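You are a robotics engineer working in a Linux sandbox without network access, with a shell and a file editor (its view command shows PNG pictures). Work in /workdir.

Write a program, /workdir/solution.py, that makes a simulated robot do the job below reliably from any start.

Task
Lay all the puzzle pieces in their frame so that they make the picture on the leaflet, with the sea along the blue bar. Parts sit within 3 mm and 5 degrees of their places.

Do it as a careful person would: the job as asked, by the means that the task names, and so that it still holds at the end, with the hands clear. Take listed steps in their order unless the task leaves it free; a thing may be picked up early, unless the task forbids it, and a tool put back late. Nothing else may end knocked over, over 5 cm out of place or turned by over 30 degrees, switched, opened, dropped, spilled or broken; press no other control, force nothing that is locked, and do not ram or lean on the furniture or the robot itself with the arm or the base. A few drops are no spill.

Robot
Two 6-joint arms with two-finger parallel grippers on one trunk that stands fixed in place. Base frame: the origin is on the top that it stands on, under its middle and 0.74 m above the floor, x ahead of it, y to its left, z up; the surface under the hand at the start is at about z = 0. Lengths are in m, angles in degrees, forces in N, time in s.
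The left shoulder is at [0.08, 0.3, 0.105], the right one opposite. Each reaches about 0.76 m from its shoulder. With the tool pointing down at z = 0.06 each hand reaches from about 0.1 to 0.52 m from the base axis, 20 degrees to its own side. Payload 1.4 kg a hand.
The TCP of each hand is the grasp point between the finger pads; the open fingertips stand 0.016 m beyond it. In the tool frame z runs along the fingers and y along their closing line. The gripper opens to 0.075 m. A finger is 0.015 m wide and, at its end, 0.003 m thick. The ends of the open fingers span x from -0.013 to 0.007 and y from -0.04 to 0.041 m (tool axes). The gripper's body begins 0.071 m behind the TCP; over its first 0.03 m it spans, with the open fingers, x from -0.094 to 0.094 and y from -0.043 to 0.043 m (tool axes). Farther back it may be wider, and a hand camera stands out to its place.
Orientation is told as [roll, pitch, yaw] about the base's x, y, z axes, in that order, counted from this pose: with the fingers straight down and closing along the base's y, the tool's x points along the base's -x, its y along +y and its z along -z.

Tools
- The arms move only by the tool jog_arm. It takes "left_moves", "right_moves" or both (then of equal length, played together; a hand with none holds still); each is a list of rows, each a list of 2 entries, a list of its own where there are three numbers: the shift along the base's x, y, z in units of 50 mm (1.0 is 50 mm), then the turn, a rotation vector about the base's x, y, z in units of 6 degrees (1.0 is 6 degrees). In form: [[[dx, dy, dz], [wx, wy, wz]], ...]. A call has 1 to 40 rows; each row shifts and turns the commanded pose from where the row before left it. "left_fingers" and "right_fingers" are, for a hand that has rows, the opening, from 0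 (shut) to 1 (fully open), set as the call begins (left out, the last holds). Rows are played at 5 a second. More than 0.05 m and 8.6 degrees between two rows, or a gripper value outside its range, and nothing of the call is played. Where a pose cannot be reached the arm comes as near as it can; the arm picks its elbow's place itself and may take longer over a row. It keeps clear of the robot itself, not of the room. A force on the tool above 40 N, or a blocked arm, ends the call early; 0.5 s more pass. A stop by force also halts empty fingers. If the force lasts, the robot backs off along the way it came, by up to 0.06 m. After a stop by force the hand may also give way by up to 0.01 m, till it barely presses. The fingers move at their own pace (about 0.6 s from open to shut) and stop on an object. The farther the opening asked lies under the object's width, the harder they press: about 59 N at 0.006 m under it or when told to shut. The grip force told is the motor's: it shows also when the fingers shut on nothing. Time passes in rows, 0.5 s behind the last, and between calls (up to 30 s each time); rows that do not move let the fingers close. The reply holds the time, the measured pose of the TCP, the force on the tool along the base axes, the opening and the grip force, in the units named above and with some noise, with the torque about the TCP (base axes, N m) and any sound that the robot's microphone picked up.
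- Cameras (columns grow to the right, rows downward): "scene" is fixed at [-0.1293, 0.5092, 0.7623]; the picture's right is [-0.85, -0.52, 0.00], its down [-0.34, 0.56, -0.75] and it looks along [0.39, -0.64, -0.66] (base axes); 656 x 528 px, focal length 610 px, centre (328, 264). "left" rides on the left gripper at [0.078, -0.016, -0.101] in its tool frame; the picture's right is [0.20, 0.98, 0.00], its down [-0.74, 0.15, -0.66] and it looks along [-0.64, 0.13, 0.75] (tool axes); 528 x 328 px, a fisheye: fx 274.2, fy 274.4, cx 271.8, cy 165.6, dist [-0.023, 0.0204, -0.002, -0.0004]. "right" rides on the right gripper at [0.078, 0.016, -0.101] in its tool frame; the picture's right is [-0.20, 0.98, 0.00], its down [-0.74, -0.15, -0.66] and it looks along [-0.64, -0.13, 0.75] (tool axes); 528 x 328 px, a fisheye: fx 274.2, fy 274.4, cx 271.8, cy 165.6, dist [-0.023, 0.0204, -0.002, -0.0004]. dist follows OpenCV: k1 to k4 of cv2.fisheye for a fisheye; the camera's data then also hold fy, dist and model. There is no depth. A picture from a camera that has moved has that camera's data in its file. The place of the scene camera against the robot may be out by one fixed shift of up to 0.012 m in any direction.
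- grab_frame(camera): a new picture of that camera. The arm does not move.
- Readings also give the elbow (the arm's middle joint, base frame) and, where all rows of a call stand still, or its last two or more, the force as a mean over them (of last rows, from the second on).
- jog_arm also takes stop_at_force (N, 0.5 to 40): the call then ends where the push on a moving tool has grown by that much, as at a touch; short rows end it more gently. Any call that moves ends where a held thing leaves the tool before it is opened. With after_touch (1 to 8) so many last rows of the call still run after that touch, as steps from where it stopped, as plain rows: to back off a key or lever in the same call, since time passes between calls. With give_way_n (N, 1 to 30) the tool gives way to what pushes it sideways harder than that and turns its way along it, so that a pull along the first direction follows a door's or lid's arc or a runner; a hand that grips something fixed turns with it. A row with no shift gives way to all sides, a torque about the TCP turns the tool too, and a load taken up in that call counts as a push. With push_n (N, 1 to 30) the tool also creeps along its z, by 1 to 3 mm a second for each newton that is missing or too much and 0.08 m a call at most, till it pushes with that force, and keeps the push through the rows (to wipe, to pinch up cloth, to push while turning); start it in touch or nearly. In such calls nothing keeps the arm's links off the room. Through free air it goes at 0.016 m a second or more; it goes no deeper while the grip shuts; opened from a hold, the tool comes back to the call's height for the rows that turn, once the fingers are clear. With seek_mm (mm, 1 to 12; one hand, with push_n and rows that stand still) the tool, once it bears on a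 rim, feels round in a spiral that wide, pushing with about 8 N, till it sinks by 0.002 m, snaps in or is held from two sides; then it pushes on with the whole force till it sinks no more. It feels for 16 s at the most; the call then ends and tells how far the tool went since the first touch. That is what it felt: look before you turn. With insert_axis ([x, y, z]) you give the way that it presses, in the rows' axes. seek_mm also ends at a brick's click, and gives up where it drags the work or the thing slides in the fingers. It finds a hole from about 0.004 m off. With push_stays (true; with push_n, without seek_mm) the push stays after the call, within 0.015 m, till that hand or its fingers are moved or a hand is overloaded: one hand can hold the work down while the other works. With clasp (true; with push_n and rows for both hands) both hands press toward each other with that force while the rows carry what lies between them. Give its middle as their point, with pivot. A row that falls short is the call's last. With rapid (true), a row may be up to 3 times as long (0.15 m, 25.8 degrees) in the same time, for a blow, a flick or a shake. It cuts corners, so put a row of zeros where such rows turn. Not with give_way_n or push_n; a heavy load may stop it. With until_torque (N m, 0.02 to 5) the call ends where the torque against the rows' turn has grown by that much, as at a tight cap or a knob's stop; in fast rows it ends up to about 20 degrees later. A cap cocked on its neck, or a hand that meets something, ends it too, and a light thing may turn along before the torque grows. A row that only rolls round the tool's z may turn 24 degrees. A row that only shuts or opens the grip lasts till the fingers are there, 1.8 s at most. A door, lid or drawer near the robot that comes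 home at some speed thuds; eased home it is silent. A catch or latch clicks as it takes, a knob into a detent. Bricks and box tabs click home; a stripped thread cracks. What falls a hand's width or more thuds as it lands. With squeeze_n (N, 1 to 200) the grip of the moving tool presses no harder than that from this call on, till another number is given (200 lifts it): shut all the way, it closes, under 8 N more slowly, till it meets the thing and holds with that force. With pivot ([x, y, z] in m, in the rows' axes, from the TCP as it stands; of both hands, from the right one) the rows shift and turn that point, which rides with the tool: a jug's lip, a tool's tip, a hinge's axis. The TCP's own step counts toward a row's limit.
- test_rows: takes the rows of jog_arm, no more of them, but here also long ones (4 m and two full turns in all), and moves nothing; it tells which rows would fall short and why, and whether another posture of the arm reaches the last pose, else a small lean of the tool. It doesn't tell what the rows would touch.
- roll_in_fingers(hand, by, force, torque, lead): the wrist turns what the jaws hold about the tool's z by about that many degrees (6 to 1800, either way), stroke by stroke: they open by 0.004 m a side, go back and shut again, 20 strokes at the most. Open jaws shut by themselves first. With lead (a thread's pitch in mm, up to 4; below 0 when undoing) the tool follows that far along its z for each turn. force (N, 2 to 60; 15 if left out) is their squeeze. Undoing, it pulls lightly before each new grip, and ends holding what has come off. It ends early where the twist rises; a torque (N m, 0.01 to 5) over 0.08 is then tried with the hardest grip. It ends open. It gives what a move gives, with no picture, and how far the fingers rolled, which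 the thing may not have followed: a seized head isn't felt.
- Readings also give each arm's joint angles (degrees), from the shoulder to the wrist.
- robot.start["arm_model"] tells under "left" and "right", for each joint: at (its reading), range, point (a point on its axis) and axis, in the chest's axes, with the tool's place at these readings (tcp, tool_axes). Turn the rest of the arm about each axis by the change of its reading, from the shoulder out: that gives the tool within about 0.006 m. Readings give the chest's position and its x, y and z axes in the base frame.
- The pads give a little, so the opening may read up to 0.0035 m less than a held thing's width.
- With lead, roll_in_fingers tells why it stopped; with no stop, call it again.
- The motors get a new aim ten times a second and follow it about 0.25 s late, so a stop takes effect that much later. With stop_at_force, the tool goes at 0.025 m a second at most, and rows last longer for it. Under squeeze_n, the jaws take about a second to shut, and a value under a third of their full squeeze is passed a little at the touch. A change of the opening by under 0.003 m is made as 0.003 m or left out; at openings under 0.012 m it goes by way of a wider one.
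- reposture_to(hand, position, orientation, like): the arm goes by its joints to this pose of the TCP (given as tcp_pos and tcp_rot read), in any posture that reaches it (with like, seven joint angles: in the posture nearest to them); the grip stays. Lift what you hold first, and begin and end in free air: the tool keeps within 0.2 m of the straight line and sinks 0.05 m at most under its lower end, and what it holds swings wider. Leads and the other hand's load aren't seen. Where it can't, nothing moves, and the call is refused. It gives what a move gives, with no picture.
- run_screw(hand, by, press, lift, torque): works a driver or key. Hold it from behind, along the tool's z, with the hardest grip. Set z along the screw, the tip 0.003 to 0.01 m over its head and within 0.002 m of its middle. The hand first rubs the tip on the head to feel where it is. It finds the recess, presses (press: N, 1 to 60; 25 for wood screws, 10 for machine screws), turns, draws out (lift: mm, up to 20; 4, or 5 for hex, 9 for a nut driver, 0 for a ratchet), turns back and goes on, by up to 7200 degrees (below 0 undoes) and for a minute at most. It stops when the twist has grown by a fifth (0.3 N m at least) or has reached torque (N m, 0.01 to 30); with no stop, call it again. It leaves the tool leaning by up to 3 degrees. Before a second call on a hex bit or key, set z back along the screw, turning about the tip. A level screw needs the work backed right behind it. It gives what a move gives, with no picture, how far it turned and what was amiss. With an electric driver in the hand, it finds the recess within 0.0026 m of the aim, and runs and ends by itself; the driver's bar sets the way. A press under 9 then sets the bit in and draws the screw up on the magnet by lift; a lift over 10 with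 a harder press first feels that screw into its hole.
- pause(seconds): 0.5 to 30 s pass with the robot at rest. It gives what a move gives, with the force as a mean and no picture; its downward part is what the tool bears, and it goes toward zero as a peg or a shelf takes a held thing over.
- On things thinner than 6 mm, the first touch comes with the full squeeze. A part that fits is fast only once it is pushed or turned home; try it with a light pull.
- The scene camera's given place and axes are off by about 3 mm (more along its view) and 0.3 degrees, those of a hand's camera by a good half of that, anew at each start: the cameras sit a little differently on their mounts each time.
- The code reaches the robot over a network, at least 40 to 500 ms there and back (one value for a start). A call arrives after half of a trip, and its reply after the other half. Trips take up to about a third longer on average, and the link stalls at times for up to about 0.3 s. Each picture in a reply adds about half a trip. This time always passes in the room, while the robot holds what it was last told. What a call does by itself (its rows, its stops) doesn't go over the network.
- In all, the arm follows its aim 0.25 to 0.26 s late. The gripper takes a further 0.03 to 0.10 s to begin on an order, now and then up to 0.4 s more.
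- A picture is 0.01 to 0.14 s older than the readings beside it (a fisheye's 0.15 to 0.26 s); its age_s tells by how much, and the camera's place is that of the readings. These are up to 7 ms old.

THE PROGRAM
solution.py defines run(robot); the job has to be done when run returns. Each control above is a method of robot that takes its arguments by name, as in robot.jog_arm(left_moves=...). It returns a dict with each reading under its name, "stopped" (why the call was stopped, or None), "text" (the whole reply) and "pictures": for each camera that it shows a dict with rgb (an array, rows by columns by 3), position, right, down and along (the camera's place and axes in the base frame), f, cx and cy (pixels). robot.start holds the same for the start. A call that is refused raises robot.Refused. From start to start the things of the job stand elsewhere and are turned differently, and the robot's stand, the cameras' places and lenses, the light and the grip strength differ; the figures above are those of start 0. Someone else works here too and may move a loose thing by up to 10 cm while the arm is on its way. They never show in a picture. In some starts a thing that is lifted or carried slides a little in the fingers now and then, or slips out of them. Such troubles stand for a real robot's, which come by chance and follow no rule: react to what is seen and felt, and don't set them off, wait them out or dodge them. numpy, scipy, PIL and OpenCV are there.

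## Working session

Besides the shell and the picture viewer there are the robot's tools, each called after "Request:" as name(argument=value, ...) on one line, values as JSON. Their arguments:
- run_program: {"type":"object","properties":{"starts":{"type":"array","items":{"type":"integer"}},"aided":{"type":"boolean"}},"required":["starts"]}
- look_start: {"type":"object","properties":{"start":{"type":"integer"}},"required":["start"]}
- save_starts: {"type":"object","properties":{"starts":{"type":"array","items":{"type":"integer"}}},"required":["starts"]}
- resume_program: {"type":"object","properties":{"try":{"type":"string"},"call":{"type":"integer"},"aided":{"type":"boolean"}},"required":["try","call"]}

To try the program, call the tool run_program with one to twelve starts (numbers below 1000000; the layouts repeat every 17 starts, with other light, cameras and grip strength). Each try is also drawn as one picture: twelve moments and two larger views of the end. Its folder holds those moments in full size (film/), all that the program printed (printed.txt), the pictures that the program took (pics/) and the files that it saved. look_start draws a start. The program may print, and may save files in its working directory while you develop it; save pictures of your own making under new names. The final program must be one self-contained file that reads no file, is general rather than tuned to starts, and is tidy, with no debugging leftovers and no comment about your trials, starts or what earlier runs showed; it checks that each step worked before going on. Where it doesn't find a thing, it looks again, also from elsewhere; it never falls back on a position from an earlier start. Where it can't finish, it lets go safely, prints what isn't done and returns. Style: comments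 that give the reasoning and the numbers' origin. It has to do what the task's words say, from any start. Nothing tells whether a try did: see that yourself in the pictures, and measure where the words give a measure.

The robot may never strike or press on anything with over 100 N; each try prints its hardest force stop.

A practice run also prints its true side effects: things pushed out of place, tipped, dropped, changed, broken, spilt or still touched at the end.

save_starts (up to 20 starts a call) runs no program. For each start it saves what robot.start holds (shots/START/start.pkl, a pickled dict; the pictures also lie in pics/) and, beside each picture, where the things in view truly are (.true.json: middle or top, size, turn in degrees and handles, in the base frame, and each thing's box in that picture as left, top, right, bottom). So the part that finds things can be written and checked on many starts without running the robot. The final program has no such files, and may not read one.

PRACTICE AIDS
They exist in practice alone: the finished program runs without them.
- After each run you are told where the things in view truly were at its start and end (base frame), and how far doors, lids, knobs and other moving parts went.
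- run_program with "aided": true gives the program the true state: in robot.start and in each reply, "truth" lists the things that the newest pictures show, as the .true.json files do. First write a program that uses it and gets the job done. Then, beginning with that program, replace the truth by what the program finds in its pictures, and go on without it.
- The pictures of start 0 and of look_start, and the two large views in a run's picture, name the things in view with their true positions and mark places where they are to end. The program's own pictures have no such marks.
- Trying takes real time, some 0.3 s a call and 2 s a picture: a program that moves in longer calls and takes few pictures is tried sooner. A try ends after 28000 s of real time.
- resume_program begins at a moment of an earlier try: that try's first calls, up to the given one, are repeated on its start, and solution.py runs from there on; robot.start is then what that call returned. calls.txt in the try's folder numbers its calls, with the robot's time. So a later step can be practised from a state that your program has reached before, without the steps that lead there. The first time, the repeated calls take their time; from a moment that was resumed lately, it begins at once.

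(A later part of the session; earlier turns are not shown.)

View /tmp/m1004.png

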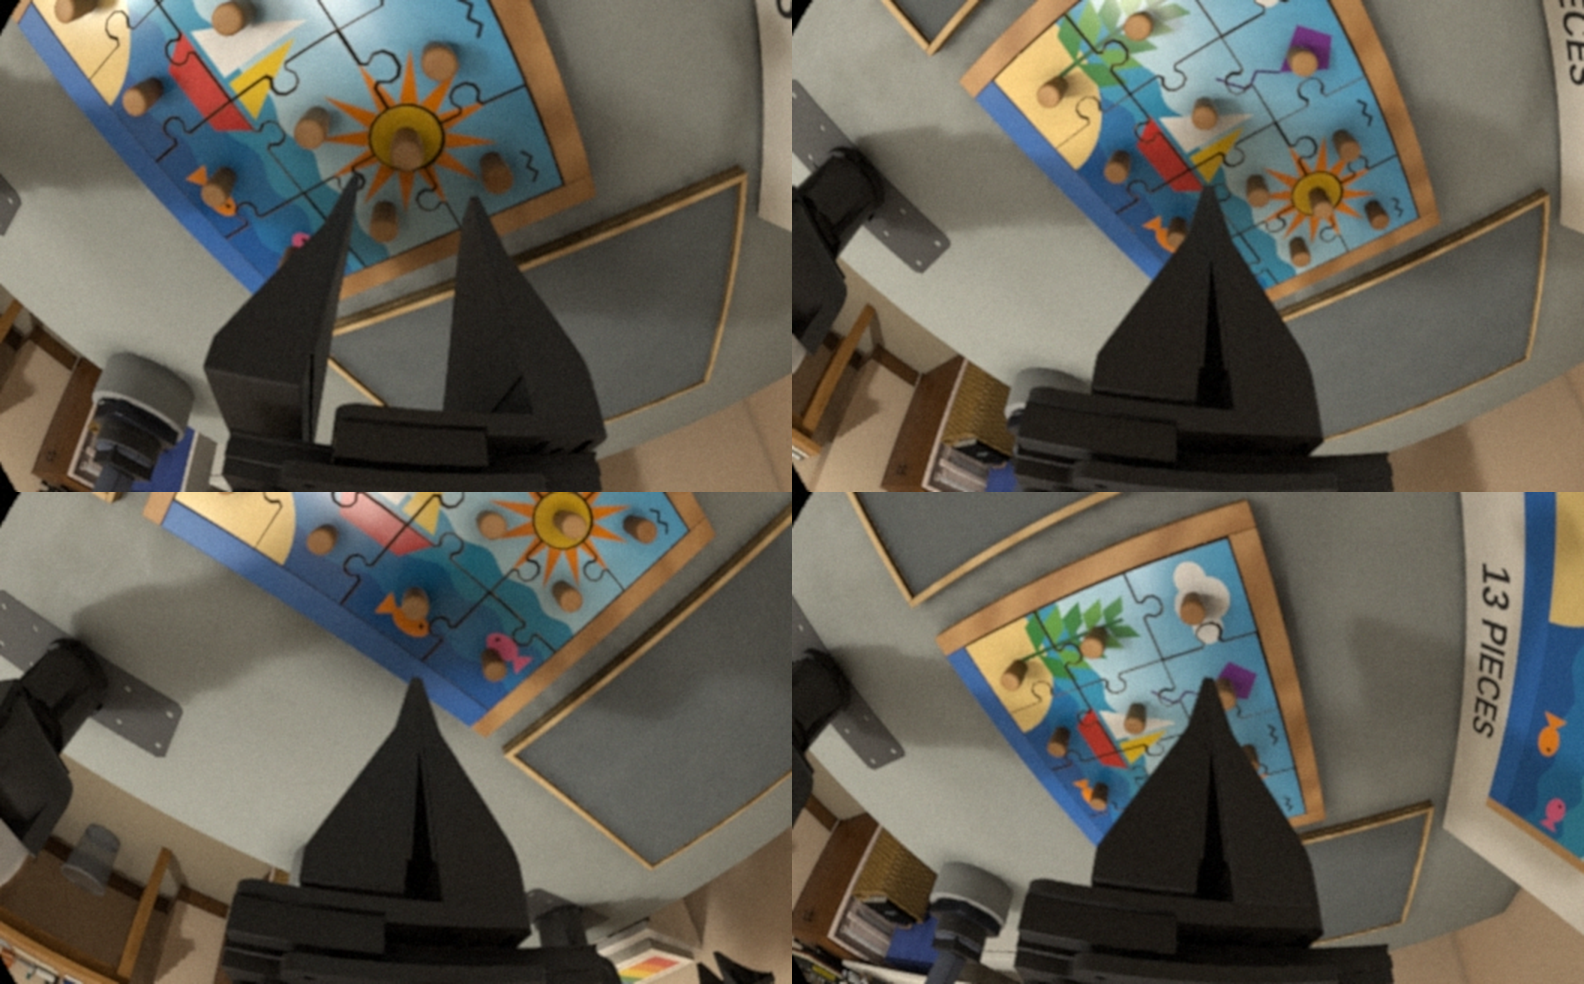

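```bash
cd /workdir && for s in 1003 1009 1010; do echo == $s; cat runs/015_start$s/printed.txt; done; head -30 runs/015_start1009/calls.txt
```

```text
== 1003
piece 0 laid, 0.4 mm from its place
piece 2 laid, 0.6 mm from its place
piece 4 laid, 0.7 mm from its place
piece 6 laid, 1.3 mm from its place
piece 7 laid, 0.2 mm from its place
piece 8 laid, 1.1 mm from its place
piece 9 laid, 1.3 mm from its place
piece 10 laid, 1.1 mm from its place
piece 5 laid, 1.8 mm from its place
piece 3: it does not lie right
piece 3 laid, 0.6 mm from its place
piece 1 laid, 0.4 mm from its place
piece 11 laid, 1.2 mm from its place
piece 12 laid, 0.8 mm from its place
the puzzle is laid
== 1009
piece 1 laid, 1.4 mm from its place
piece 2 laid, 1.2 mm from its place
piece 3: it does not go into its hole
piece 3: it does not go into its hole
piece 3 laid, 0.9 mm from its place
piece 4 laid, 0.9 mm from its place
piece 5 laid, 0.5 mm from its place
piece 6 laid, 0.9 mm from its place
piece 7 laid, 1.6 mm from its place
piece 8 laid, 0.6 mm from its place
piece 9 laid, 1.1 mm from its place
piece 10 laid, 1.4 mm from its place
piece 11 laid, 1.6 mm from its place
piece 0 laid, 0.9 mm from its place
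piece 12: it does not lie right
piece 12 laid, 1.7 mm from its place
the puzzle is laid
== 1010
piece 1 laid, 0.2 mm from its place
piece 2 laid, 0.1 mm from its place
piece 3 laid, 0.3 mm from its place
piece 4 laid, 0.5 mm from its place
piece 5 laid, 0.3 mm from its place
piece 6: it is not under the hand
piece 6 laid, 0.3 mm from its place
piece 7 laid, 0.0 mm from its place
piece 8 laid, 0.2 mm from its place
piece 9 laid, 0.5 mm from its place
piece 10 laid, 0.3 mm from its place
piece 11 laid, 0.5 mm from its place
piece 0 laid, 0.3 mm from its place
piece 12 laid, 0.7 mm from its place
the puzzle is laid
1 8.4 s reposture_to
2 11.9 s jog_arm
3 12.1 s test_rows
4 12.9 s reposture_to
5 17.8 s jog_arm
6 18.0 s grab_frame
7 18.7 s test_rows
8 19.6 s reposture_to
9 23.1 s jog_arm
10 23.2 s grab_frame
11 24.2 s test_rows
12 30.5 s jog_arm
13 30.7 s grab_frame
14 32.7 s jog_arm
15 32.9 s test_rows
16 33.8 s reposture_to
17 39.1 s jog_arm
18 39.3 s grab_frame
19 45.0 s jog_arm
20 45.2 s grab_frame
21 50.1 s jog_arm
22 50.2 s grab_frame
23 52.3 s jog_arm
24 52.5 s grab_frame
25 55.4 s jog_arm
26 56.8 s jog_arm
27 57.0 s grab_frame
28 57.6 s test_rows
29 58.5 s reposture_to
30 67.3 s jog_arm
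```

Request:
run_program(starts=[1012,1013,1014,1015,1016,1017,1018,1019,1020,1021,1022,1026])

```text
start 1012: the program ran to its end; ended at 670 s after 371 calls; force stops 0; side effects: none; picture: runs/016_start1012/film.png
truly, at the start (base frame, m): puzzle frame middle [0.266, 0.2, 0.007], turned -90.0 degrees; puzzle piece middle [0.208, 0.589, 0.018], turned -1.0 degrees; puzzle piece middle [0.406, -0.094, 0.018], turned -4.0 degrees; puzzle piece middle [0.104, 0.572, 0.012], turned -75.0 degrees; puzzle piece middle [0.309, -0.094, 0.018], turned -6.0 degrees; puzzle piece middle [0.334, -0.009, 0.018], turned 166.0 degrees; puzzle piece middle [0.223, -0.008, 0.018], turned 3.0 degrees; puzzle piece middle [0.409, 0.434, 0.018], turned -172.0 degrees; puzzle piece middle [0.306, 0.392, 0.018], turned -4.0 degrees; puzzle piece middle [0.318, 0.513, 0.018], turned -104.0 degrees; puzzle piece middle [0.237, -0.192, 0.018], turned -162.0 degrees; puzzle piece middle [0.049, -0.098, 0.012], turned -14.0 degrees; puzzle piece middle [0.202, 0.392, 0.018], turned 0.0 degrees; round sun piece middle [0.408, 0.573, 0.018], turned 128.0 degrees; puzzle leaflet middle [0.586, 0.2, 0.133], turned -90.0 degrees; second puzzle tray middle [0.315, -0.095, 0.006], turned -90.0 degrees
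truly, at the end (base frame, m): puzzle frame middle [0.266, 0.2, 0.007], turned -90.0 degrees; puzzle piece middle [0.218, 0.284, 0.02], turned -90.0 degrees; puzzle piece middle [0.211, 0.235, 0.02], turned -90.0 degrees; puzzle piece middle [0.217, 0.178, 0.02], turned -90.0 degrees; puzzle piece middle [0.211, 0.123, 0.02], turned -90.0 degrees; puzzle piece middle [0.273, 0.278, 0.02], turned -90.0 degrees; puzzle piece middle [0.261, 0.223, 0.02], turned -90.0 degrees; puzzle piece middle [0.274, 0.167, 0.02], turned -90.0 degrees; puzzle piece middle [0.261, 0.117, 0.02], turned -90.0 degrees; puzzle piece middle [0.323, 0.284, 0.02], turned -90.0 degrees; puzzle piece middle [0.317, 0.235, 0.02], turned -90.0 degrees; puzzle piece middle [0.323, 0.179, 0.02], turned -90.0 degrees; puzzle piece middle [0.317, 0.122, 0.02], turned -91.0 degrees; round sun piece middle [0.296, 0.145, 0.02], turned -124.0 degrees; first puzzle tray middle [0.306, 0.49, 0.006], turned -90.0 degrees; box of coloured card middle [-0.055, -0.63, 0.029], turned -180.0 degrees
piece 0 laid, 0.7 mm from its place
piece 1 laid, 0.8 mm from its place
piece 2 laid, 0.0 mm from its place
piece 3 laid, 0.7 mm from its place
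piece 4 laid, 0.1 mm from its place
piece 5 laid, 0.2 mm from its place
piece 6 laid, 0.4 mm from its place
piece 7: it does not go into its hole
piece 7 laid, 0.8 mm from its place
piece 8 laid, 0.2 mm from its place
piece 9 laid, 0.4 mm from its place
piece 10 laid, 0.2 mm from its place
piece 11 laid, 0.6 mm from its place
piece 12 laid, 1.0 mm from its place
the puzzle is laid

start 1013: the program ran to its end; ended at 758 s after 378 calls; force stops 0; side effects: none; picture: runs/016_start1013/film.png
truly, at the start (base frame, m): puzzle frame middle [0.316, -0.2, 0.007], turned -90.0 degrees; puzzle piece middle [0.267, 0.197, 0.018], turned -2.0 degrees; puzzle piece middle [0.438, -0.606, 0.018], turned 125.0 degrees; puzzle piece middle [0.27, 0.092, 0.018], turned 173.0 degrees; puzzle piece middle [0.328, -0.562, 0.018], turned -82.0 degrees; puzzle piece middle [0.428, -0.406, 0.018], turned 8.0 degrees; puzzle piece middle [0.255, -0.424, 0.018], turned 6.0 degrees; puzzle piece middle [0.462, 0.13, 0.018], turned 162.0 degrees; puzzle piece middle [0.461, 0.005, 0.018], turned 48.0 degrees; puzzle piece middle [0.363, 0.096, 0.018], turned -7.0 degrees; puzzle piece middle [0.252, -0.609, 0.018], turned 5.0 degrees; puzzle piece middle [0.246, -0.511, 0.018], turned 4.0 degrees; puzzle piece middle [0.256, 0.001, 0.018], turned -2.0 degrees; round sun piece middle [0.365, 0.18, 0.018], turned -92.0 degrees; second puzzle tray middle [0.351, -0.506, 0.006], turned -87.0 degrees; first puzzle tray middle [0.363, 0.096, 0.006], turned -92.0 degrees
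truly, at the end (base frame, m): puzzle frame middle [0.316, -0.2, 0.007], turned -90.0 degrees; puzzle piece middle [0.268, -0.116, 0.02], turned -90.0 degrees; puzzle piece middle [0.261, -0.165, 0.02], turned -90.0 degrees; puzzle piece middle [0.267, -0.222, 0.02], turned -90.0 degrees; puzzle piece middle [0.261, -0.278, 0.02], turned -90.0 degrees; puzzle piece middle [0.323, -0.122, 0.02], turned -90.0 degrees; puzzle piece middle [0.311, -0.178, 0.02], turned -90.0 degrees; puzzle piece middle [0.323, -0.234, 0.02], turned -90.0 degrees; puzzle piece middle [0.311, -0.284, 0.02], turned -90.0 degrees; puzzle piece middle [0.373, -0.116, 0.02], turned -89.0 degrees; puzzle piece middle [0.367, -0.166, 0.02], turned -90.0 degrees; puzzle piece middle [0.373, -0.222, 0.02], turned -90.0 degrees; puzzle piece middle [0.367, -0.278, 0.02], turned -90.0 degrees; round sun piece middle [0.345, -0.256, 0.02], turned 5.0 degrees; second puzzle tray middle [0.351, -0.506, 0.006], turned -87.0 degrees
piece 0 laid, 0.4 mm from its place
piece 1 laid, 0.5 mm from its place
piece 2 laid, 0.3 mm from its place
piece 3 laid, 0.3 mm from its place
piece 4 laid, 1.2 mm from its place
piece 5 laid, 1.1 mm from its place
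piece 7 laid, 1.1 mm from its place
piece 8 laid, 1.1 mm from its place
piece 9 laid, 1.4 mm from its place
piece 10 laid, 1.6 mm from its place
piece 11 laid, 1.2 mm from its place
piece 6 laid, 0.5 mm from its place
piece 12 laid, 0.8 mm from its place
the puzzle is laid

start 1014: the program ran to its end; ended at 322 s after 150 calls; force stops 0; side effects: none; picture: runs/016_start1014/film.png
truly, at the start (base frame, m): puzzle frame middle [0.316, -0.1, 0.007], turned -90.0 degrees; puzzle piece middle [0.169, 0.327, 0.012], turned -12.0 degrees; puzzle piece middle [0.379, -0.389, 0.018], turned -37.0 degrees; puzzle piece middle [0.247, 0.214, 0.018], turned -169.0 degrees; puzzle piece middle [0.356, -0.548, 0.018], turned 129.0 degrees; puzzle piece middle [0.477, -0.05, 0.012], turned -138.0 degrees; puzzle piece middle [0.251, -0.362, 0.018], turned 6.0 degrees; puzzle piece middle [0.461, 0.184, 0.018], turned -91.0 degrees; puzzle piece middle [0.356, 0.092, 0.018], turned -4.0 degrees; puzzle piece middle [0.356, 0.19, 0.018], turned -6.0 degrees; puzzle piece middle [0.248, -0.547, 0.018], turned 5.0 degrees; puzzle piece middle [0.243, -0.449, 0.018], turned 4.0 degrees; puzzle piece middle [0.252, 0.092, 0.018], turned 0.0 degrees; round sun piece middle [0.392, 0.27, 0.018], turned -175.0 degrees; first puzzle tray middle [0.356, 0.19, 0.006], turned -90.0 degrees; second puzzle tray middle [0.347, -0.444, 0.006], turned -87.0 degrees
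truly, at the end (base frame, m): puzzle frame middle [0.316, -0.1, 0.007], turned -90.0 degrees; puzzle piece middle [0.172, 0.335, 0.012], turned -14.0 degrees; puzzle piece middle [0.262, -0.065, 0.02], turned -90.0 degrees; puzzle piece middle [0.247, 0.214, 0.018], turned -169.0 degrees; puzzle piece middle [0.261, -0.178, 0.02], turned -90.0 degrees; puzzle piece middle [0.477, -0.05, 0.012], turned -138.0 degrees; puzzle piece middle [0.251, -0.362, 0.018], turned 6.0 degrees; puzzle piece middle [0.461, 0.184, 0.018], turned -91.0 degrees; puzzle piece middle [0.356, 0.092, 0.018], turned -4.0 degrees; puzzle piece middle [0.356, 0.19, 0.018], turned -6.0 degrees; puzzle piece middle [0.248, -0.547, 0.018], turned 5.0 degrees; puzzle piece middle [0.243, -0.449, 0.018], turned 4.0 degrees; puzzle piece middle [0.252, 0.092, 0.018], turned 0.0 degrees; round sun piece middle [0.392, 0.27, 0.018], turned -175.0 degrees; second puzzle tray middle [0.347, -0.444, 0.006], turned -87.0 degrees; first puzzle tray middle [0.356, 0.19, 0.006], turned -90.0 degrees
piece 1 laid, 0.4 mm from its place
piece 3 laid, 0.4 mm from its place
piece 0: the frame is not seen clearly
frame: no view of the frame
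frame: no view of the frame
frame: no view of the frame
frame: no view of the frame
frame: no view of the frame
frame: no view of the frame
frame: no view of the frame
frame: no view of the frame
frame: no view of the frame
frame: no view of the frame
frame: no view of the frame
frame: no view of the frame
frame: no view of the frame
frame: no view of the frame
frame: no view of the frame
frame: no view of the frame
not done: pieces [0, 2, 4, 5, 6, 7, 8, 9, 10, 11, 12] are not in place

start 1015: the program ran to its end; ended at 1033 s after 528 calls; force stops 0; side effects: none; picture: runs/016_start1015/film.png
truly, at the start (base frame, m): puzzle frame middle [0.32, -0.206, 0.007], turned -90.0 degrees; puzzle piece middle [0.303, 0.182, 0.018], turned -137.0 degrees; puzzle piece middle [0.448, -0.598, 0.018], turned -82.0 degrees; puzzle piece middle [0.115, 0.123, 0.012], turned 177.0 degrees; puzzle piece middle [0.356, -0.499, 0.018], turned -6.0 degrees; puzzle piece middle [0.402, -0.415, 0.018], turned -172.0 degrees; puzzle piece middle [0.271, -0.412, 0.018], turned 2.0 degrees; puzzle piece middle [0.461, 0.084, 0.018], turned -91.0 degrees; puzzle piece middle [0.356, -0.008, 0.018], turned -4.0 degrees; puzzle piece middle [0.356, 0.09, 0.018], turned -6.0 degrees; puzzle piece middle [0.118, -0.439, 0.012], turned 160.0 degrees; puzzle piece middle [0.141, -0.564, 0.012], turned 65.0 degrees; puzzle piece middle [0.252, -0.008, 0.018], turned 0.0 degrees; round sun piece middle [0.44, 0.189, 0.018], turned 96.0 degrees; first puzzle tray middle [0.356, 0.09, 0.006], turned -90.0 degrees; second puzzle tray middle [0.361, -0.5, 0.006], turned -91.0 degrees
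truly, at the end (base frame, m): puzzle frame middle [0.32, -0.206, 0.007], turned -90.0 degrees; puzzle piece middle [0.271, -0.122, 0.02], turned -90.0 degrees; puzzle piece middle [0.264, -0.171, 0.02], turned -90.0 degrees; puzzle piece middle [0.27, -0.228, 0.02], turned -90.0 degrees; puzzle piece middle [0.264, -0.284, 0.02], turned -90.0 degrees; puzzle piece middle [0.327, -0.128, 0.02], turned -91.0 degrees; puzzle piece middle [0.314, -0.183, 0.02], turned -90.0 degrees; puzzle piece middle [0.326, -0.24, 0.02], turned -90.0 degrees; puzzle piece middle [0.314, -0.289, 0.02], turned -90.0 degrees; puzzle piece middle [0.376, -0.123, 0.02], turned -90.0 degrees; puzzle piece middle [0.37, -0.172, 0.02], turned -90.0 degrees; puzzle piece middle [0.376, -0.228, 0.02], turned -90.0 degrees; puzzle piece middle [0.37, -0.284, 0.02], turned -91.0 degrees; round sun piece middle [0.347, -0.261, 0.02], turned 50.0 degrees; second puzzle tray middle [0.361, -0.5, 0.006], turned -91.0 degrees
piece 1 laid, 0.5 mm from its place
piece 2 laid, 0.1 mm from its place
piece 3 laid, 0.4 mm from its place
piece 4 laid, 0.5 mm from its place
piece 5 laid, 0.8 mm from its place
piece 7 laid, 0.7 mm from its place
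piece 8 laid, 0.8 mm from its place
piece 10 laid, 0.5 mm from its place
piece 11 laid, 0.8 mm from its place
piece 0 laid, 0.4 mm from its place
piece 6 laid, 0.7 mm from its place
piece 9 laid, 1.0 mm from its place
piece 12: the fingers do not get to its knob
piece 12 laid, 1.2 mm from its place
the puzzle is laid

start 1016: the program ran to its end; ended at 808 s after 446 calls; force stops 0; side effects: none; picture: runs/016_start1016/film.png
truly, at the start (base frame, m): puzzle frame middle [0.316, 0.25, 0.007], turned -90.0 degrees; puzzle piece middle [0.093, 0.568, 0.012], turned 173.0 degrees; puzzle piece middle [0.468, -0.137, 0.018], turned 86.0 degrees; puzzle piece middle [0.263, 0.534, 0.018], turned 175.0 degrees; puzzle piece middle [0.374, -0.1, 0.018], turned 15.0 degrees; puzzle piece middle [0.407, 0.057, 0.018], turned 116.0 degrees; puzzle piece middle [0.264, 0.046, 0.018], turned 3.0 degrees; puzzle piece middle [0.451, 0.525, 0.018], turned 142.0 degrees; puzzle piece middle [0.356, 0.442, 0.018], turned -4.0 degrees; puzzle piece middle [0.356, 0.54, 0.018], turned -6.0 degrees; puzzle piece middle [0.141, -0.04, 0.012], turned -27.0 degrees; puzzle piece middle [0.251, -0.04, 0.018], turned 2.0 degrees; puzzle piece middle [0.252, 0.442, 0.018], turned 0.0 degrees; round sun piece middle [0.455, 0.61, 0.018], turned -68.0 degrees; first puzzle tray middle [0.356, 0.54, 0.006], turned -90.0 degrees; second puzzle tray middle [0.356, -0.04, 0.006], turned -90.0 degrees
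truly, at the end (base frame, m): puzzle frame middle [0.317, 0.25, 0.007], turned -90.0 degrees; puzzle piece middle [0.268, 0.335, 0.02], turned -90.0 degrees; puzzle piece middle [0.262, 0.286, 0.02], turned -90.0 degrees; puzzle piece middle [0.267, 0.228, 0.02], turned -90.0 degrees; puzzle piece middle [0.261, 0.172, 0.02], turned -90.0 degrees; puzzle piece middle [0.324, 0.329, 0.02], turned -90.0 degrees; puzzle piece middle [0.311, 0.273, 0.02], turned -90.0 degrees; puzzle piece middle [0.323, 0.217, 0.02], turned -90.0 degrees; puzzle piece middle [0.311, 0.167, 0.02], turned -90.0 degrees; puzzle piece middle [0.373, 0.334, 0.02], turned -90.0 degrees; puzzle piece middle [0.368, 0.285, 0.02], turned -90.0 degrees; puzzle piece middle [0.373, 0.229, 0.02], turned -91.0 degrees; puzzle piece middle [0.366, 0.172, 0.02], turned -90.0 degrees; round sun piece middle [0.345, 0.194, 0.02], turned 19.0 degrees; first puzzle tray middle [0.356, 0.54, 0.006], turned -90.0 degrees; box of coloured card middle [-0.005, -0.58, 0.029], turned -180.0 degrees
piece 2 laid, 0.5 mm from its place
piece 3 laid, 0.6 mm from its place
piece 4 laid, 0.2 mm from its place
piece 5 laid, 0.6 mm from its place
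piece 6 laid, 0.5 mm from its place
piece 7 laid, 0.9 mm from its place
piece 8 laid, 0.8 mm from its place
piece 9 laid, 0.3 mm from its place
piece 10 laid, 0.7 mm from its place
piece 11 laid, 1.5 mm from its place
piece 1 laid, 0.5 mm from its place
piece 0 laid, 0.7 mm from its place
piece 12 laid, 1.1 mm from its place
the puzzle is laid

start 1017: the program ran to its end; ended at 974 s after 422 calls; force stops 0; side effects: none; picture: runs/016_start1017/film.png
truly, at the start (base frame, m): puzzle frame middle [0.316, 0.15, 0.007], turned -90.0 degrees; puzzle piece middle [0.098, 0.43, 0.012], turned -162.0 degrees; puzzle piece middle [0.42, -0.11, 0.018], turned -24.0 degrees; puzzle piece middle [0.274, 0.442, 0.018], turned 175.0 degrees; puzzle piece middle [0.418, -0.222, 0.018], turned 158.0 degrees; puzzle piece middle [0.48, 0.062, 0.012], turned 3.0 degrees; puzzle piece middle [0.264, -0.054, 0.018], turned 3.0 degrees; puzzle piece middle [0.467, 0.535, 0.018], turned 104.0 degrees; puzzle piece middle [0.476, 0.152, 0.012], turned -103.0 degrees; puzzle piece middle [0.367, 0.448, 0.018], turned -6.0 degrees; puzzle piece middle [0.282, -0.18, 0.018], turned -80.0 degrees; puzzle piece middle [0.04, -0.151, 0.012], turned -84.0 degrees; puzzle piece middle [0.263, 0.351, 0.018], turned 0.0 degrees; round sun piece middle [0.445, 0.415, 0.018], turned -94.0 degrees; first puzzle tray middle [0.367, 0.448, 0.006], turned -90.0 degrees; second puzzle tray middle [0.356, -0.14, 0.006], turned -90.0 degrees
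truly, at the end (base frame, m): puzzle frame middle [0.316, 0.15, 0.007], turned -90.0 degrees; puzzle piece middle [0.268, 0.234, 0.02], turned -90.0 degrees; puzzle piece middle [0.261, 0.185, 0.02], turned -90.0 degrees; puzzle piece middle [0.267, 0.128, 0.02], turned -90.0 degrees; puzzle piece middle [0.262, 0.072, 0.02], turned -90.0 degrees; puzzle piece middle [0.323, 0.229, 0.02], turned -90.0 degrees; puzzle piece middle [0.311, 0.173, 0.02], turned -90.0 degrees; puzzle piece middle [0.324, 0.116, 0.02], turned -90.0 degrees; puzzle piece middle [0.312, 0.066, 0.02], turned -90.0 degrees; puzzle piece middle [0.374, 0.234, 0.02], turned -90.0 degrees; puzzle piece middle [0.368, 0.185, 0.02], turned -91.0 degrees; puzzle piece middle [0.373, 0.129, 0.02], turned -90.0 degrees; puzzle piece middle [0.368, 0.072, 0.02], turned -90.0 degrees; round sun piece middle [0.346, 0.094, 0.02], turned 44.0 degrees; first puzzle tray middle [0.367, 0.448, 0.006], turned -90.0 degrees; box of coloured card middle [-0.005, -0.68, 0.029], turned -180.0 degrees
piece 2 laid, 0.6 mm from its place
piece 0 laid, 0.3 mm from its place
piece 4 laid, 0.4 mm from its place
piece 5 laid, 1.1 mm from its place
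piece 6 laid, 0.1 mm from its place
piece 7 laid, 0.3 mm from its place
piece 8 laid, 0.1 mm from its place
piece 9 laid, 0.2 mm from its place
piece 11 laid, 0.3 mm from its place
piece 3 laid, 0.4 mm from its place
piece 10 laid, 0.4 mm from its place
piece 1 laid, 0.7 mm from its place
piece 12 laid, 0.4 mm from its place
the puzzle is laid

start 1018: the program ran to its end; ended at 642 s after 353 calls; force stops 0; side effects: none; picture: runs/016_start1018/film.png
truly, at the start (base frame, m): puzzle frame middle [0.316, -0.2, 0.007], turned -90.0 degrees; puzzle piece middle [0.281, 0.171, 0.018], turned -105.0 degrees; puzzle piece middle [0.468, -0.459, 0.018], turned 87.0 degrees; puzzle piece middle [0.147, 0.114, 0.012], turned 73.0 degrees; puzzle piece middle [0.347, -0.539, 0.018], turned -128.0 degrees; puzzle piece middle [0.362, -0.392, 0.018], turned -3.0 degrees; puzzle piece middle [0.248, -0.406, 0.018], turned 11.0 degrees; puzzle piece middle [0.48, 0.036, 0.018], turned -56.0 degrees; puzzle piece middle [0.356, -0.008, 0.018], turned -4.0 degrees; puzzle piece middle [0.345, 0.084, 0.018], turned 18.0 degrees; puzzle piece middle [0.069, -0.522, 0.012], turned -41.0 degrees; puzzle piece middle [0.251, -0.49, 0.018], turned 2.0 degrees; puzzle piece middle [0.252, -0.008, 0.018], turned 0.0 degrees; round sun piece middle [0.441, 0.126, 0.018], turned 92.0 degrees; first puzzle tray middle [0.356, 0.09, 0.006], turned -90.0 degrees; second puzzle tray middle [0.356, -0.49, 0.006], turned -90.0 degrees
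truly, at the end (base frame, m): puzzle frame middle [0.316, -0.2, 0.007], turned -90.0 degrees; puzzle piece middle [0.268, -0.116, 0.02], turned -90.0 degrees; puzzle piece middle [0.261, -0.165, 0.02], turned -90.0 degrees; puzzle piece middle [0.267, -0.222, 0.02], turned -90.0 degrees; puzzle piece middle [0.261, -0.279, 0.02], turned -90.0 degrees; puzzle piece middle [0.323, -0.122, 0.02], turned -90.0 degrees; puzzle piece middle [0.311, -0.178, 0.02], turned -90.0 degrees; puzzle piece middle [0.323, -0.233, 0.02], turned -90.0 degrees; puzzle piece middle [0.311, -0.284, 0.02], turned -90.0 degrees; puzzle piece middle [0.373, -0.116, 0.02], turned -90.0 degrees; puzzle piece middle [0.367, -0.165, 0.02], turned -90.0 degrees; puzzle piece middle [0.372, -0.221, 0.02], turned -90.0 degrees; puzzle piece middle [0.367, -0.278, 0.02], turned -90.0 degrees; round sun piece middle [0.345, -0.255, 0.02], turned 23.0 degrees; second puzzle tray middle [0.356, -0.49, 0.006], turned -90.0 degrees
piece 1 laid, 0.1 mm from its place
piece 2 laid, 0.7 mm from its place
piece 3 laid, 0.4 mm from its place
piece 4 laid, 0.7 mm from its place
piece 5 laid, 1.1 mm from its place
piece 6 laid, 1.0 mm from its place
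piece 7 laid, 0.4 mm from its place
piece 8 laid, 0.2 mm from its place
piece 9 laid, 0.2 mm from its place
piece 10 laid, 1.3 mm from its place
piece 11 laid, 1.2 mm from its place
piece 0 laid, 0.5 mm from its place
piece 12 laid, 0.6 mm from its place
the puzzle is laid

start 1019: the program ran to its end; ended at 736 s after 357 calls; force stops 0; side effects: none; picture: runs/016_start1019/film.png
truly, at the start (base frame, m): puzzle frame middle [0.316, -0.2, 0.007], turned -90.0 degrees; puzzle piece middle [0.289, 0.195, 0.018], turned -8.0 degrees; puzzle piece middle [0.412, -0.6, 0.018], turned 17.0 degrees; puzzle piece middle [0.099, 0.073, 0.012], turned -14.0 degrees; puzzle piece middle [0.356, -0.494, 0.018], turned -8.0 degrees; puzzle piece middle [0.459, -0.414, 0.018], turned 168.0 degrees; puzzle piece middle [0.273, -0.405, 0.018], turned 1.0 degrees; puzzle piece middle [0.461, 0.084, 0.018], turned -91.0 degrees; puzzle piece middle [0.356, -0.008, 0.018], turned -4.0 degrees; puzzle piece middle [0.356, 0.09, 0.018], turned -6.0 degrees; puzzle piece middle [0.248, -0.598, 0.018], turned 41.0 degrees; puzzle piece middle [0.258, -0.491, 0.018], turned 0.0 degrees; puzzle piece middle [0.252, -0.008, 0.018], turned 0.0 degrees; round sun piece middle [0.356, 0.175, 0.018], turned -90.0 degrees; second puzzle tray middle [0.362, -0.494, 0.006], turned -92.0 degrees; first puzzle tray middle [0.356, 0.09, 0.006], turned -90.0 degrees
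truly, at the end (base frame, m): puzzle frame middle [0.316, -0.2, 0.007], turned -90.0 degrees; puzzle piece middle [0.268, -0.116, 0.02], turned -90.0 degrees; puzzle piece middle [0.261, -0.165, 0.02], turned -90.0 degrees; puzzle piece middle [0.267, -0.221, 0.02], turned -90.0 degrees; puzzle piece middle [0.261, -0.277, 0.02], turned -90.0 degrees; puzzle piece middle [0.323, -0.121, 0.02], turned -90.0 degrees; puzzle piece middle [0.311, -0.177, 0.02], turned -90.0 degrees; puzzle piece middle [0.324, -0.232, 0.02], turned -90.0 degrees; puzzle piece middle [0.312, -0.282, 0.02], turned -89.0 degrees; puzzle piece middle [0.373, -0.115, 0.02], turned -90.0 degrees; puzzle piece middle [0.367, -0.164, 0.02], turned -89.0 degrees; puzzle piece middle [0.374, -0.219, 0.02], turned -90.0 degrees; puzzle piece middle [0.368, -0.276, 0.02], turned -90.0 degrees; round sun piece middle [0.345, -0.254, 0.02], turned 2.0 degrees; second puzzle tray middle [0.362, -0.494, 0.006], turned -92.0 degrees
piece 1 laid, 0.6 mm from its place
piece 2 laid, 0.8 mm from its place
piece 3 laid, 0.8 mm from its place
piece 4 laid, 0.5 mm from its place
piece 5 laid, 0.4 mm from its place
piece 7 laid, 0.7 mm from its place
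piece 6 laid, 0.2 mm from its place
piece 8 laid, 0.5 mm from its place
piece 9 laid, 0.8 mm from its place
piece 10 laid, 0.6 mm from its place
piece 11 laid, 0.5 mm from its place
piece 0 laid, 0.4 mm from its place
piece 12 laid, 1.4 mm from its place
the puzzle is laid

start 1020: the program ran to its end; ended at 776 s after 406 calls; force stops 0; side effects: none; picture: runs/016_start1020/film.png
truly, at the start (base frame, m): puzzle frame middle [0.266, -0.25, 0.007], turned -90.0 degrees; puzzle piece middle [0.208, 0.139, 0.018], turned -1.0 degrees; puzzle piece middle [0.337, -0.542, 0.018], turned -133.0 degrees; puzzle piece middle [0.213, 0.034, 0.018], turned 175.0 degrees; puzzle piece middle [0.355, -0.644, 0.018], turned 99.0 degrees; puzzle piece middle [0.423, -0.232, 0.012], turned -96.0 degrees; puzzle piece middle [0.221, -0.53, 0.018], turned -46.0 degrees; puzzle piece middle [0.436, 0.021, 0.018], turned -45.0 degrees; puzzle piece middle [0.306, -0.058, 0.018], turned -4.0 degrees; puzzle piece middle [0.306, 0.04, 0.018], turned -6.0 degrees; puzzle piece middle [0.086, -0.651, 0.012], turned 93.0 degrees; puzzle piece middle [0.063, -0.462, 0.012], turned -176.0 degrees; puzzle piece middle [0.202, -0.058, 0.018], turned 0.0 degrees; round sun piece middle [0.314, 0.136, 0.018], turned 16.0 degrees; puzzle leaflet middle [0.586, -0.25, 0.133], turned -90.0 degrees; first puzzle tray middle [0.306, 0.04, 0.006], turned -90.0 degrees
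truly, at the end (base frame, m): puzzle frame middle [0.266, -0.25, 0.007], turned -90.0 degrees; puzzle piece middle [0.218, -0.166, 0.02], turned -90.0 degrees; puzzle piece middle [0.211, -0.215, 0.02], turned -90.0 degrees; puzzle piece middle [0.217, -0.273, 0.02], turned -90.0 degrees; puzzle piece middle [0.211, -0.328, 0.02], turned -90.0 degrees; puzzle piece middle [0.273, -0.173, 0.02], turned -90.0 degrees; puzzle piece middle [0.261, -0.228, 0.02], turned -90.0 degrees; puzzle piece middle [0.273, -0.284, 0.02], turned -90.0 degrees; puzzle piece middle [0.261, -0.334, 0.02], turned -90.0 degrees; puzzle piece middle [0.323, -0.167, 0.02], turned -90.0 degrees; puzzle piece middle [0.317, -0.216, 0.02], turned -90.0 degrees; puzzle piece middle [0.323, -0.272, 0.02], turned -90.0 degrees; puzzle piece middle [0.317, -0.328, 0.02], turned -90.0 degrees; round sun piece middle [0.295, -0.306, 0.02], turned 155.0 degrees; second puzzle tray middle [0.306, -0.54, 0.006], turned -90.0 degrees
piece 0 laid, 0.4 mm from its place
piece 1 laid, 0.9 mm from its place
piece 2 laid, 0.9 mm from its place
piece 4 laid, 0.8 mm from its place
piece 6 laid, 0.9 mm from its place
piece 7 laid, 0.5 mm from its place
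piece 8 laid, 1.0 mm from its place
piece 9 laid, 1.2 mm from its place
piece 10 laid, 1.2 mm from its place
piece 11 laid, 1.2 mm from its place
piece 3 laid, 0.4 mm from its place
piece 5 laid, 0.9 mm from its place
piece 12 laid, 0.7 mm from its place
the puzzle is laid

start 1021: the program ran to its end; ended at 900 s after 448 calls; force stops 0; side effects: none; picture: runs/016_start1021/film.png
truly, at the start (base frame, m): puzzle frame middle [0.316, 0.15, 0.007], turned -90.0 degrees; puzzle piece middle [0.123, 0.464, 0.012], turned 94.0 degrees; puzzle piece middle [0.457, -0.117, 0.018], turned 78.0 degrees; puzzle piece middle [0.274, 0.499, 0.018], turned 165.0 degrees; puzzle piece middle [0.382, -0.201, 0.018], turned -170.0 degrees; puzzle piece middle [0.371, -0.053, 0.018], turned -4.0 degrees; puzzle piece middle [0.273, -0.062, 0.018], turned 1.0 degrees; puzzle piece middle [0.473, 0.451, 0.018], turned -156.0 degrees; puzzle piece middle [0.365, 0.349, 0.018], turned -4.0 degrees; puzzle piece middle [0.366, 0.446, 0.018], turned -6.0 degrees; puzzle piece middle [0.293, -0.244, 0.018], turned 1.0 degrees; puzzle piece middle [0.125, -0.134, 0.012], turned -140.0 degrees; puzzle piece middle [0.262, 0.349, 0.018], turned 0.0 degrees; round sun piece middle [0.425, 0.554, 0.018], turned 35.0 degrees; second puzzle tray middle [0.363, -0.15, 0.006], turned -91.0 degrees; first puzzle tray middle [0.366, 0.446, 0.006], turned -90.0 degrees
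truly, at the end (base frame, m): puzzle frame middle [0.316, 0.15, 0.007], turned -90.0 degrees; puzzle piece middle [0.268, 0.234, 0.02], turned -90.0 degrees; puzzle piece middle [0.261, 0.185, 0.02], turned -90.0 degrees; puzzle piece middle [0.267, 0.128, 0.02], turned -90.0 degrees; puzzle piece middle [0.261, 0.072, 0.02], turned -90.0 degrees; puzzle piece middle [0.323, 0.228, 0.02], turned -90.0 degrees; puzzle piece middle [0.311, 0.173, 0.02], turned -90.0 degrees; puzzle piece middle [0.323, 0.117, 0.02], turned -90.0 degrees; puzzle piece middle [0.311, 0.066, 0.02], turned -90.0 degrees; puzzle piece middle [0.373, 0.234, 0.02], turned -90.0 degrees; puzzle piece middle [0.367, 0.185, 0.02], turned -90.0 degrees; puzzle piece middle [0.373, 0.129, 0.02], turned -90.0 degrees; puzzle piece middle [0.367, 0.072, 0.02], turned -89.0 degrees; round sun piece middle [0.345, 0.093, 0.02], turned 148.0 degrees; first puzzle tray middle [0.366, 0.446, 0.006], turned -90.0 degrees; box of coloured card middle [-0.005, -0.68, 0.029], turned -180.0 degrees
piece 2 laid, 0.5 mm from its place
piece 5 laid, 0.7 mm from its place
piece 6 laid, 0.9 mm from its place
piece 7 laid, 0.5 mm from its place
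piece 8 laid, 0.8 mm from its place
piece 10 laid, 1.3 mm from its place
piece 11 laid, 0.6 mm from its place
piece 1 laid, 1.2 mm from its place
piece 4 laid, 0.5 mm from its place
piece 3 laid, 0.3 mm from its place
piece 9 laid, 0.9 mm from its place
piece 0 laid, 0.7 mm from its place
piece 12 laid, 0.5 mm from its place
the puzzle is laid

start 1022: the program ran to its end; ended at 818 s after 384 calls; force stops 0; side effects: none; picture: runs/016_start1022/film.png
truly, at the start (base frame, m): puzzle frame middle [0.316, 0.25, 0.007], turned -90.0 degrees; puzzle piece middle [0.265, 0.659, 0.018], turned -1.0 degrees; puzzle piece middle [0.454, -0.001, 0.018], turned 81.0 degrees; puzzle piece middle [0.269, 0.554, 0.018], turned 174.0 degrees; puzzle piece middle [0.338, -0.14, 0.018], turned 107.0 degrees; puzzle piece middle [0.362, 0.058, 0.018], turned -3.0 degrees; puzzle piece middle [0.249, -0.009, 0.018], turned -92.0 degrees; puzzle piece middle [0.464, 0.596, 0.018], turned 99.0 degrees; puzzle piece middle [0.36, 0.461, 0.018], turned -5.0 degrees; puzzle piece middle [0.361, 0.559, 0.018], turned -6.0 degrees; puzzle piece middle [0.252, -0.138, 0.018], turned 2.0 degrees; puzzle piece middle [0.123, 0.024, 0.012], turned 119.0 degrees; puzzle piece middle [0.256, 0.462, 0.018], turned -1.0 degrees; round sun piece middle [0.333, 0.639, 0.018], turned -61.0 degrees; first puzzle tray middle [0.361, 0.559, 0.006], turned -91.0 degrees; second puzzle tray middle [0.356, -0.04, 0.006], turned -90.0 degrees
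truly, at the end (base frame, m): puzzle frame middle [0.316, 0.25, 0.007], turned -90.0 degrees; puzzle piece middle [0.268, 0.335, 0.02], turned -90.0 degrees; puzzle piece middle [0.261, 0.285, 0.02], turned -90.0 degrees; puzzle piece middle [0.267, 0.228, 0.02], turned -90.0 degrees; puzzle piece middle [0.261, 0.173, 0.02], turned -90.0 degrees; puzzle piece middle [0.322, 0.328, 0.02], turned -90.0 degrees; puzzle piece middle [0.311, 0.272, 0.02], turned -90.0 degrees; puzzle piece middle [0.323, 0.217, 0.02], turned -90.0 degrees; puzzle piece middle [0.311, 0.167, 0.02], turned -90.0 degrees; puzzle piece middle [0.372, 0.333, 0.02], turned -90.0 degrees; puzzle piece middle [0.366, 0.284, 0.02], turned -90.0 degrees; puzzle piece middle [0.372, 0.229, 0.02], turned -90.0 degrees; puzzle piece middle [0.367, 0.172, 0.02], turned -90.0 degrees; round sun piece middle [0.344, 0.195, 0.02], turned 72.0 degrees; first puzzle tray middle [0.361, 0.559, 0.006], turned -91.0 degrees; box of coloured card middle [-0.005, -0.58, 0.029], turned -180.0 degrees
piece 1 laid, 0.4 mm from its place
piece 2 laid, 0.3 mm from its place
piece 0 laid, 0.6 mm from its place
piece 3 laid, 0.8 mm from its place
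piece 4 laid, 0.6 mm from its place
piece 5 laid, 0.5 mm from its place
piece 6 laid, 0.8 mm from its place
piece 7 laid, 0.6 mm from its place
piece 8 laid, 1.6 mm from its place
piece 9 laid, 1.6 mm from its place
piece 10 laid, 1.5 mm from its place
piece 11 laid, 1.0 mm from its place
piece 12: it does not lie right
piece 12 laid, 1.7 mm from its place
the puzzle is laid

start 1026: the program ran to its end; ended at 735 s after 371 calls; force stops 0; side effects: none; picture: runs/016_start1026/film.png
truly, at the start (base frame, m): puzzle frame middle [0.266, 0.2, 0.007], turned -90.0 degrees; puzzle piece middle [0.217, 0.59, 0.018], turned 0.0 degrees; puzzle piece middle [0.421, -0.064, 0.018], turned -116.0 degrees; puzzle piece middle [0.223, 0.485, 0.018], turned 175.0 degrees; puzzle piece middle [0.3, -0.089, 0.018], turned -6.0 degrees; puzzle piece middle [0.337, 0.012, 0.018], turned 90.0 degrees; puzzle piece middle [0.214, -0.004, 0.018], turned 3.0 degrees; puzzle piece middle [0.42, 0.558, 0.018], turned -134.0 degrees; puzzle piece middle [0.419, 0.256, 0.012], turned 27.0 degrees; puzzle piece middle [0.33, 0.447, 0.018], turned 141.0 degrees; puzzle piece middle [0.202, -0.188, 0.018], turned 2.0 degrees; puzzle piece middle [0.093, -0.084, 0.012], turned -92.0 degrees; puzzle piece middle [0.212, 0.394, 0.018], turned 0.0 degrees; round sun piece middle [0.33, 0.557, 0.018], turned 156.0 degrees; first puzzle tray middle [0.315, 0.492, 0.006], turned -90.0 degrees; second puzzle tray middle [0.306, -0.09, 0.006], turned -90.0 degrees
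truly, at the end (base frame, m): puzzle frame middle [0.266, 0.2, 0.007], turned -90.0 degrees; puzzle piece middle [0.218, 0.285, 0.02], turned -90.0 degrees; puzzle piece middle [0.211, 0.236, 0.02], turned -90.0 degrees; puzzle piece middle [0.217, 0.179, 0.02], turned -90.0 degrees; puzzle piece middle [0.211, 0.123, 0.02], turned -90.0 degrees; puzzle piece middle [0.273, 0.278, 0.02], turned -90.0 degrees; puzzle piece middle [0.261, 0.223, 0.02], turned -90.0 degrees; puzzle piece middle [0.273, 0.167, 0.02], turned -90.0 degrees; puzzle piece middle [0.261, 0.117, 0.02], turned -90.0 degrees; puzzle piece middle [0.323, 0.284, 0.02], turned -90.0 degrees; puzzle piece middle [0.316, 0.235, 0.02], turned -90.0 degrees; puzzle piece middle [0.322, 0.179, 0.02], turned -91.0 degrees; puzzle piece middle [0.317, 0.122, 0.02], turned -90.0 degrees; round sun piece middle [0.294, 0.146, 0.02], turned -109.0 degrees; first puzzle tray middle [0.315, 0.492, 0.006], turned -90.0 degrees; box of coloured card middle [-0.055, -0.63, 0.029], turned -180.0 degrees
piece 1 laid, 0.9 mm from its place
piece 2 laid, 1.0 mm from its place
piece 3 laid, 1.4 mm from its place
piece 4 laid, 0.9 mm from its place
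piece 5 laid, 0.3 mm from its place
piece 6 laid, 1.0 mm from its place
piece 7 laid, 1.0 mm from its place
piece 8 laid, 0.6 mm from its place
piece 9 laid, 0.9 mm from its place
piece 10 laid, 1.1 mm from its place
piece 11 laid, 1.2 mm from its place
piece 0: it is not under the hand
piece 0 laid, 0.9 mm from its place
piece 12 laid, 1.5 mm from its place
the puzzle is laid
```

View /workdir/runs/016_start1014/film.png

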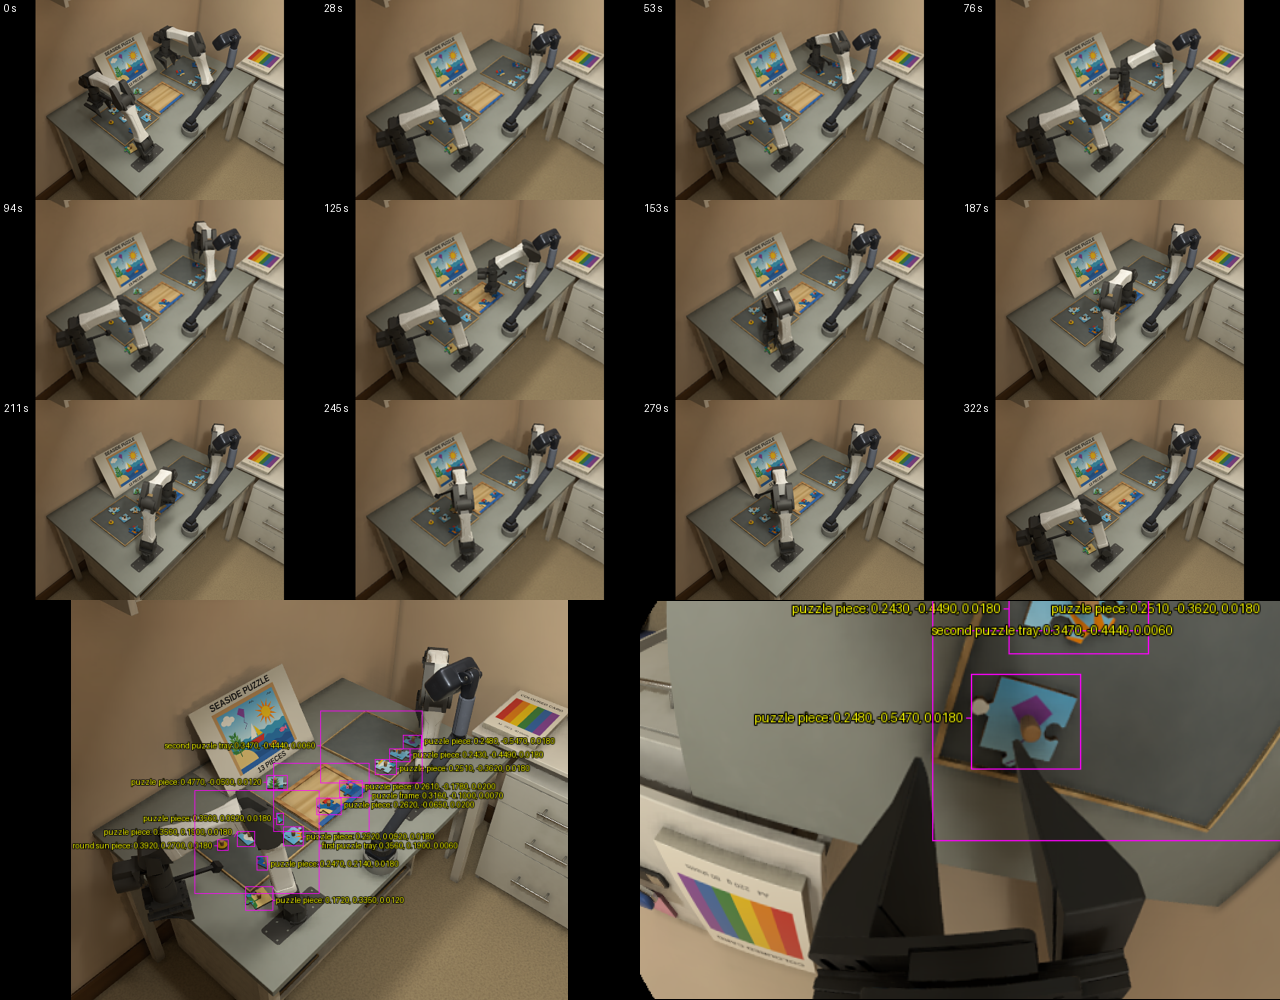

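```bash
cd /workdir && ls runs/016_start1014 runs/016_start1014/pics/*.png | tr '\n' ' ' | sed 's#runs/016_start1014/pics/##g'; ls dev; cat build.sh; wc src/*
```

```text
000_left.png 000_right.png 000_scene.png 008_right.png 039_right.png 043_right.png 046_right.png 052_right.png 055_right.png 057_right.png 060_right.png 062_right.png 065_right.png 068_right.png 074_right.png 078_right.png 084_right.png 087_right.png 089_right.png 092_right.png 095_right.png 103_left.png 110_left.png 116_left.png 117_scene.png 122_left.png 126_left.png 127_scene.png 132_left.png 136_left.png 138_scene.png 143_left.png 147_left.png 148_scene.png 152_left.png 154_scene.png 158_left.png 160_scene.png 164_left.png 165_scene.png 169_left.png 170_scene.png  runs/016_start1014: calls.txt film film.png pics printed.txt solution.py PF.pkl
PF2.pkl
V.pkl
V4.pkl
V5.pkl
a.png
an1.py
an2.py
an3.py
an4.py
an5.py
b.png
cal.py
cam.py
coll.pkl
dips.py
ed.py
fake.py
fing.py
fit0.py
fit1.py
fit2.py
fit3.py
fitcol.py
fr.py
k1.py
kin.py
lay.py
ld.py
main.py
mkV.py
mosaic.pkl
ov.py
probe.py
probe2.py
r1.py
r2.py
r3.py
r4.py
rec.py
replay.py
same.py
seq.py
sheet0.png
sheet1.png
sheet2.png
show.py
sol_v1.py
src_v1
summ.py
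sync.py
sync2.py
t_scene.py
tiles.pkl
viz.py
cd /workdir
if [ "$1" = final ]; then cat src/a_model.py src/b_vision.py src/c_arm.py src/d_job.py | grep -v '#D$' > solution.py
else cat src/a_model.py src/b_vision.py src/c_arm.py src/d_job.py src/dbg.py > solution.py; fi
  279  1632 11178 src/a_model.py
  257  1722 14206 src/b_vision.py
  386  2453 19834 src/c_arm.py
  686  4415 35535 src/d_job.py
   47   255  2027 src/dbg.py
   58   555  4273 src/x1.py
   43   371  2464 src/x2.py
   31   205  1880 src/x3.py
 1787 11608 91397 total
```

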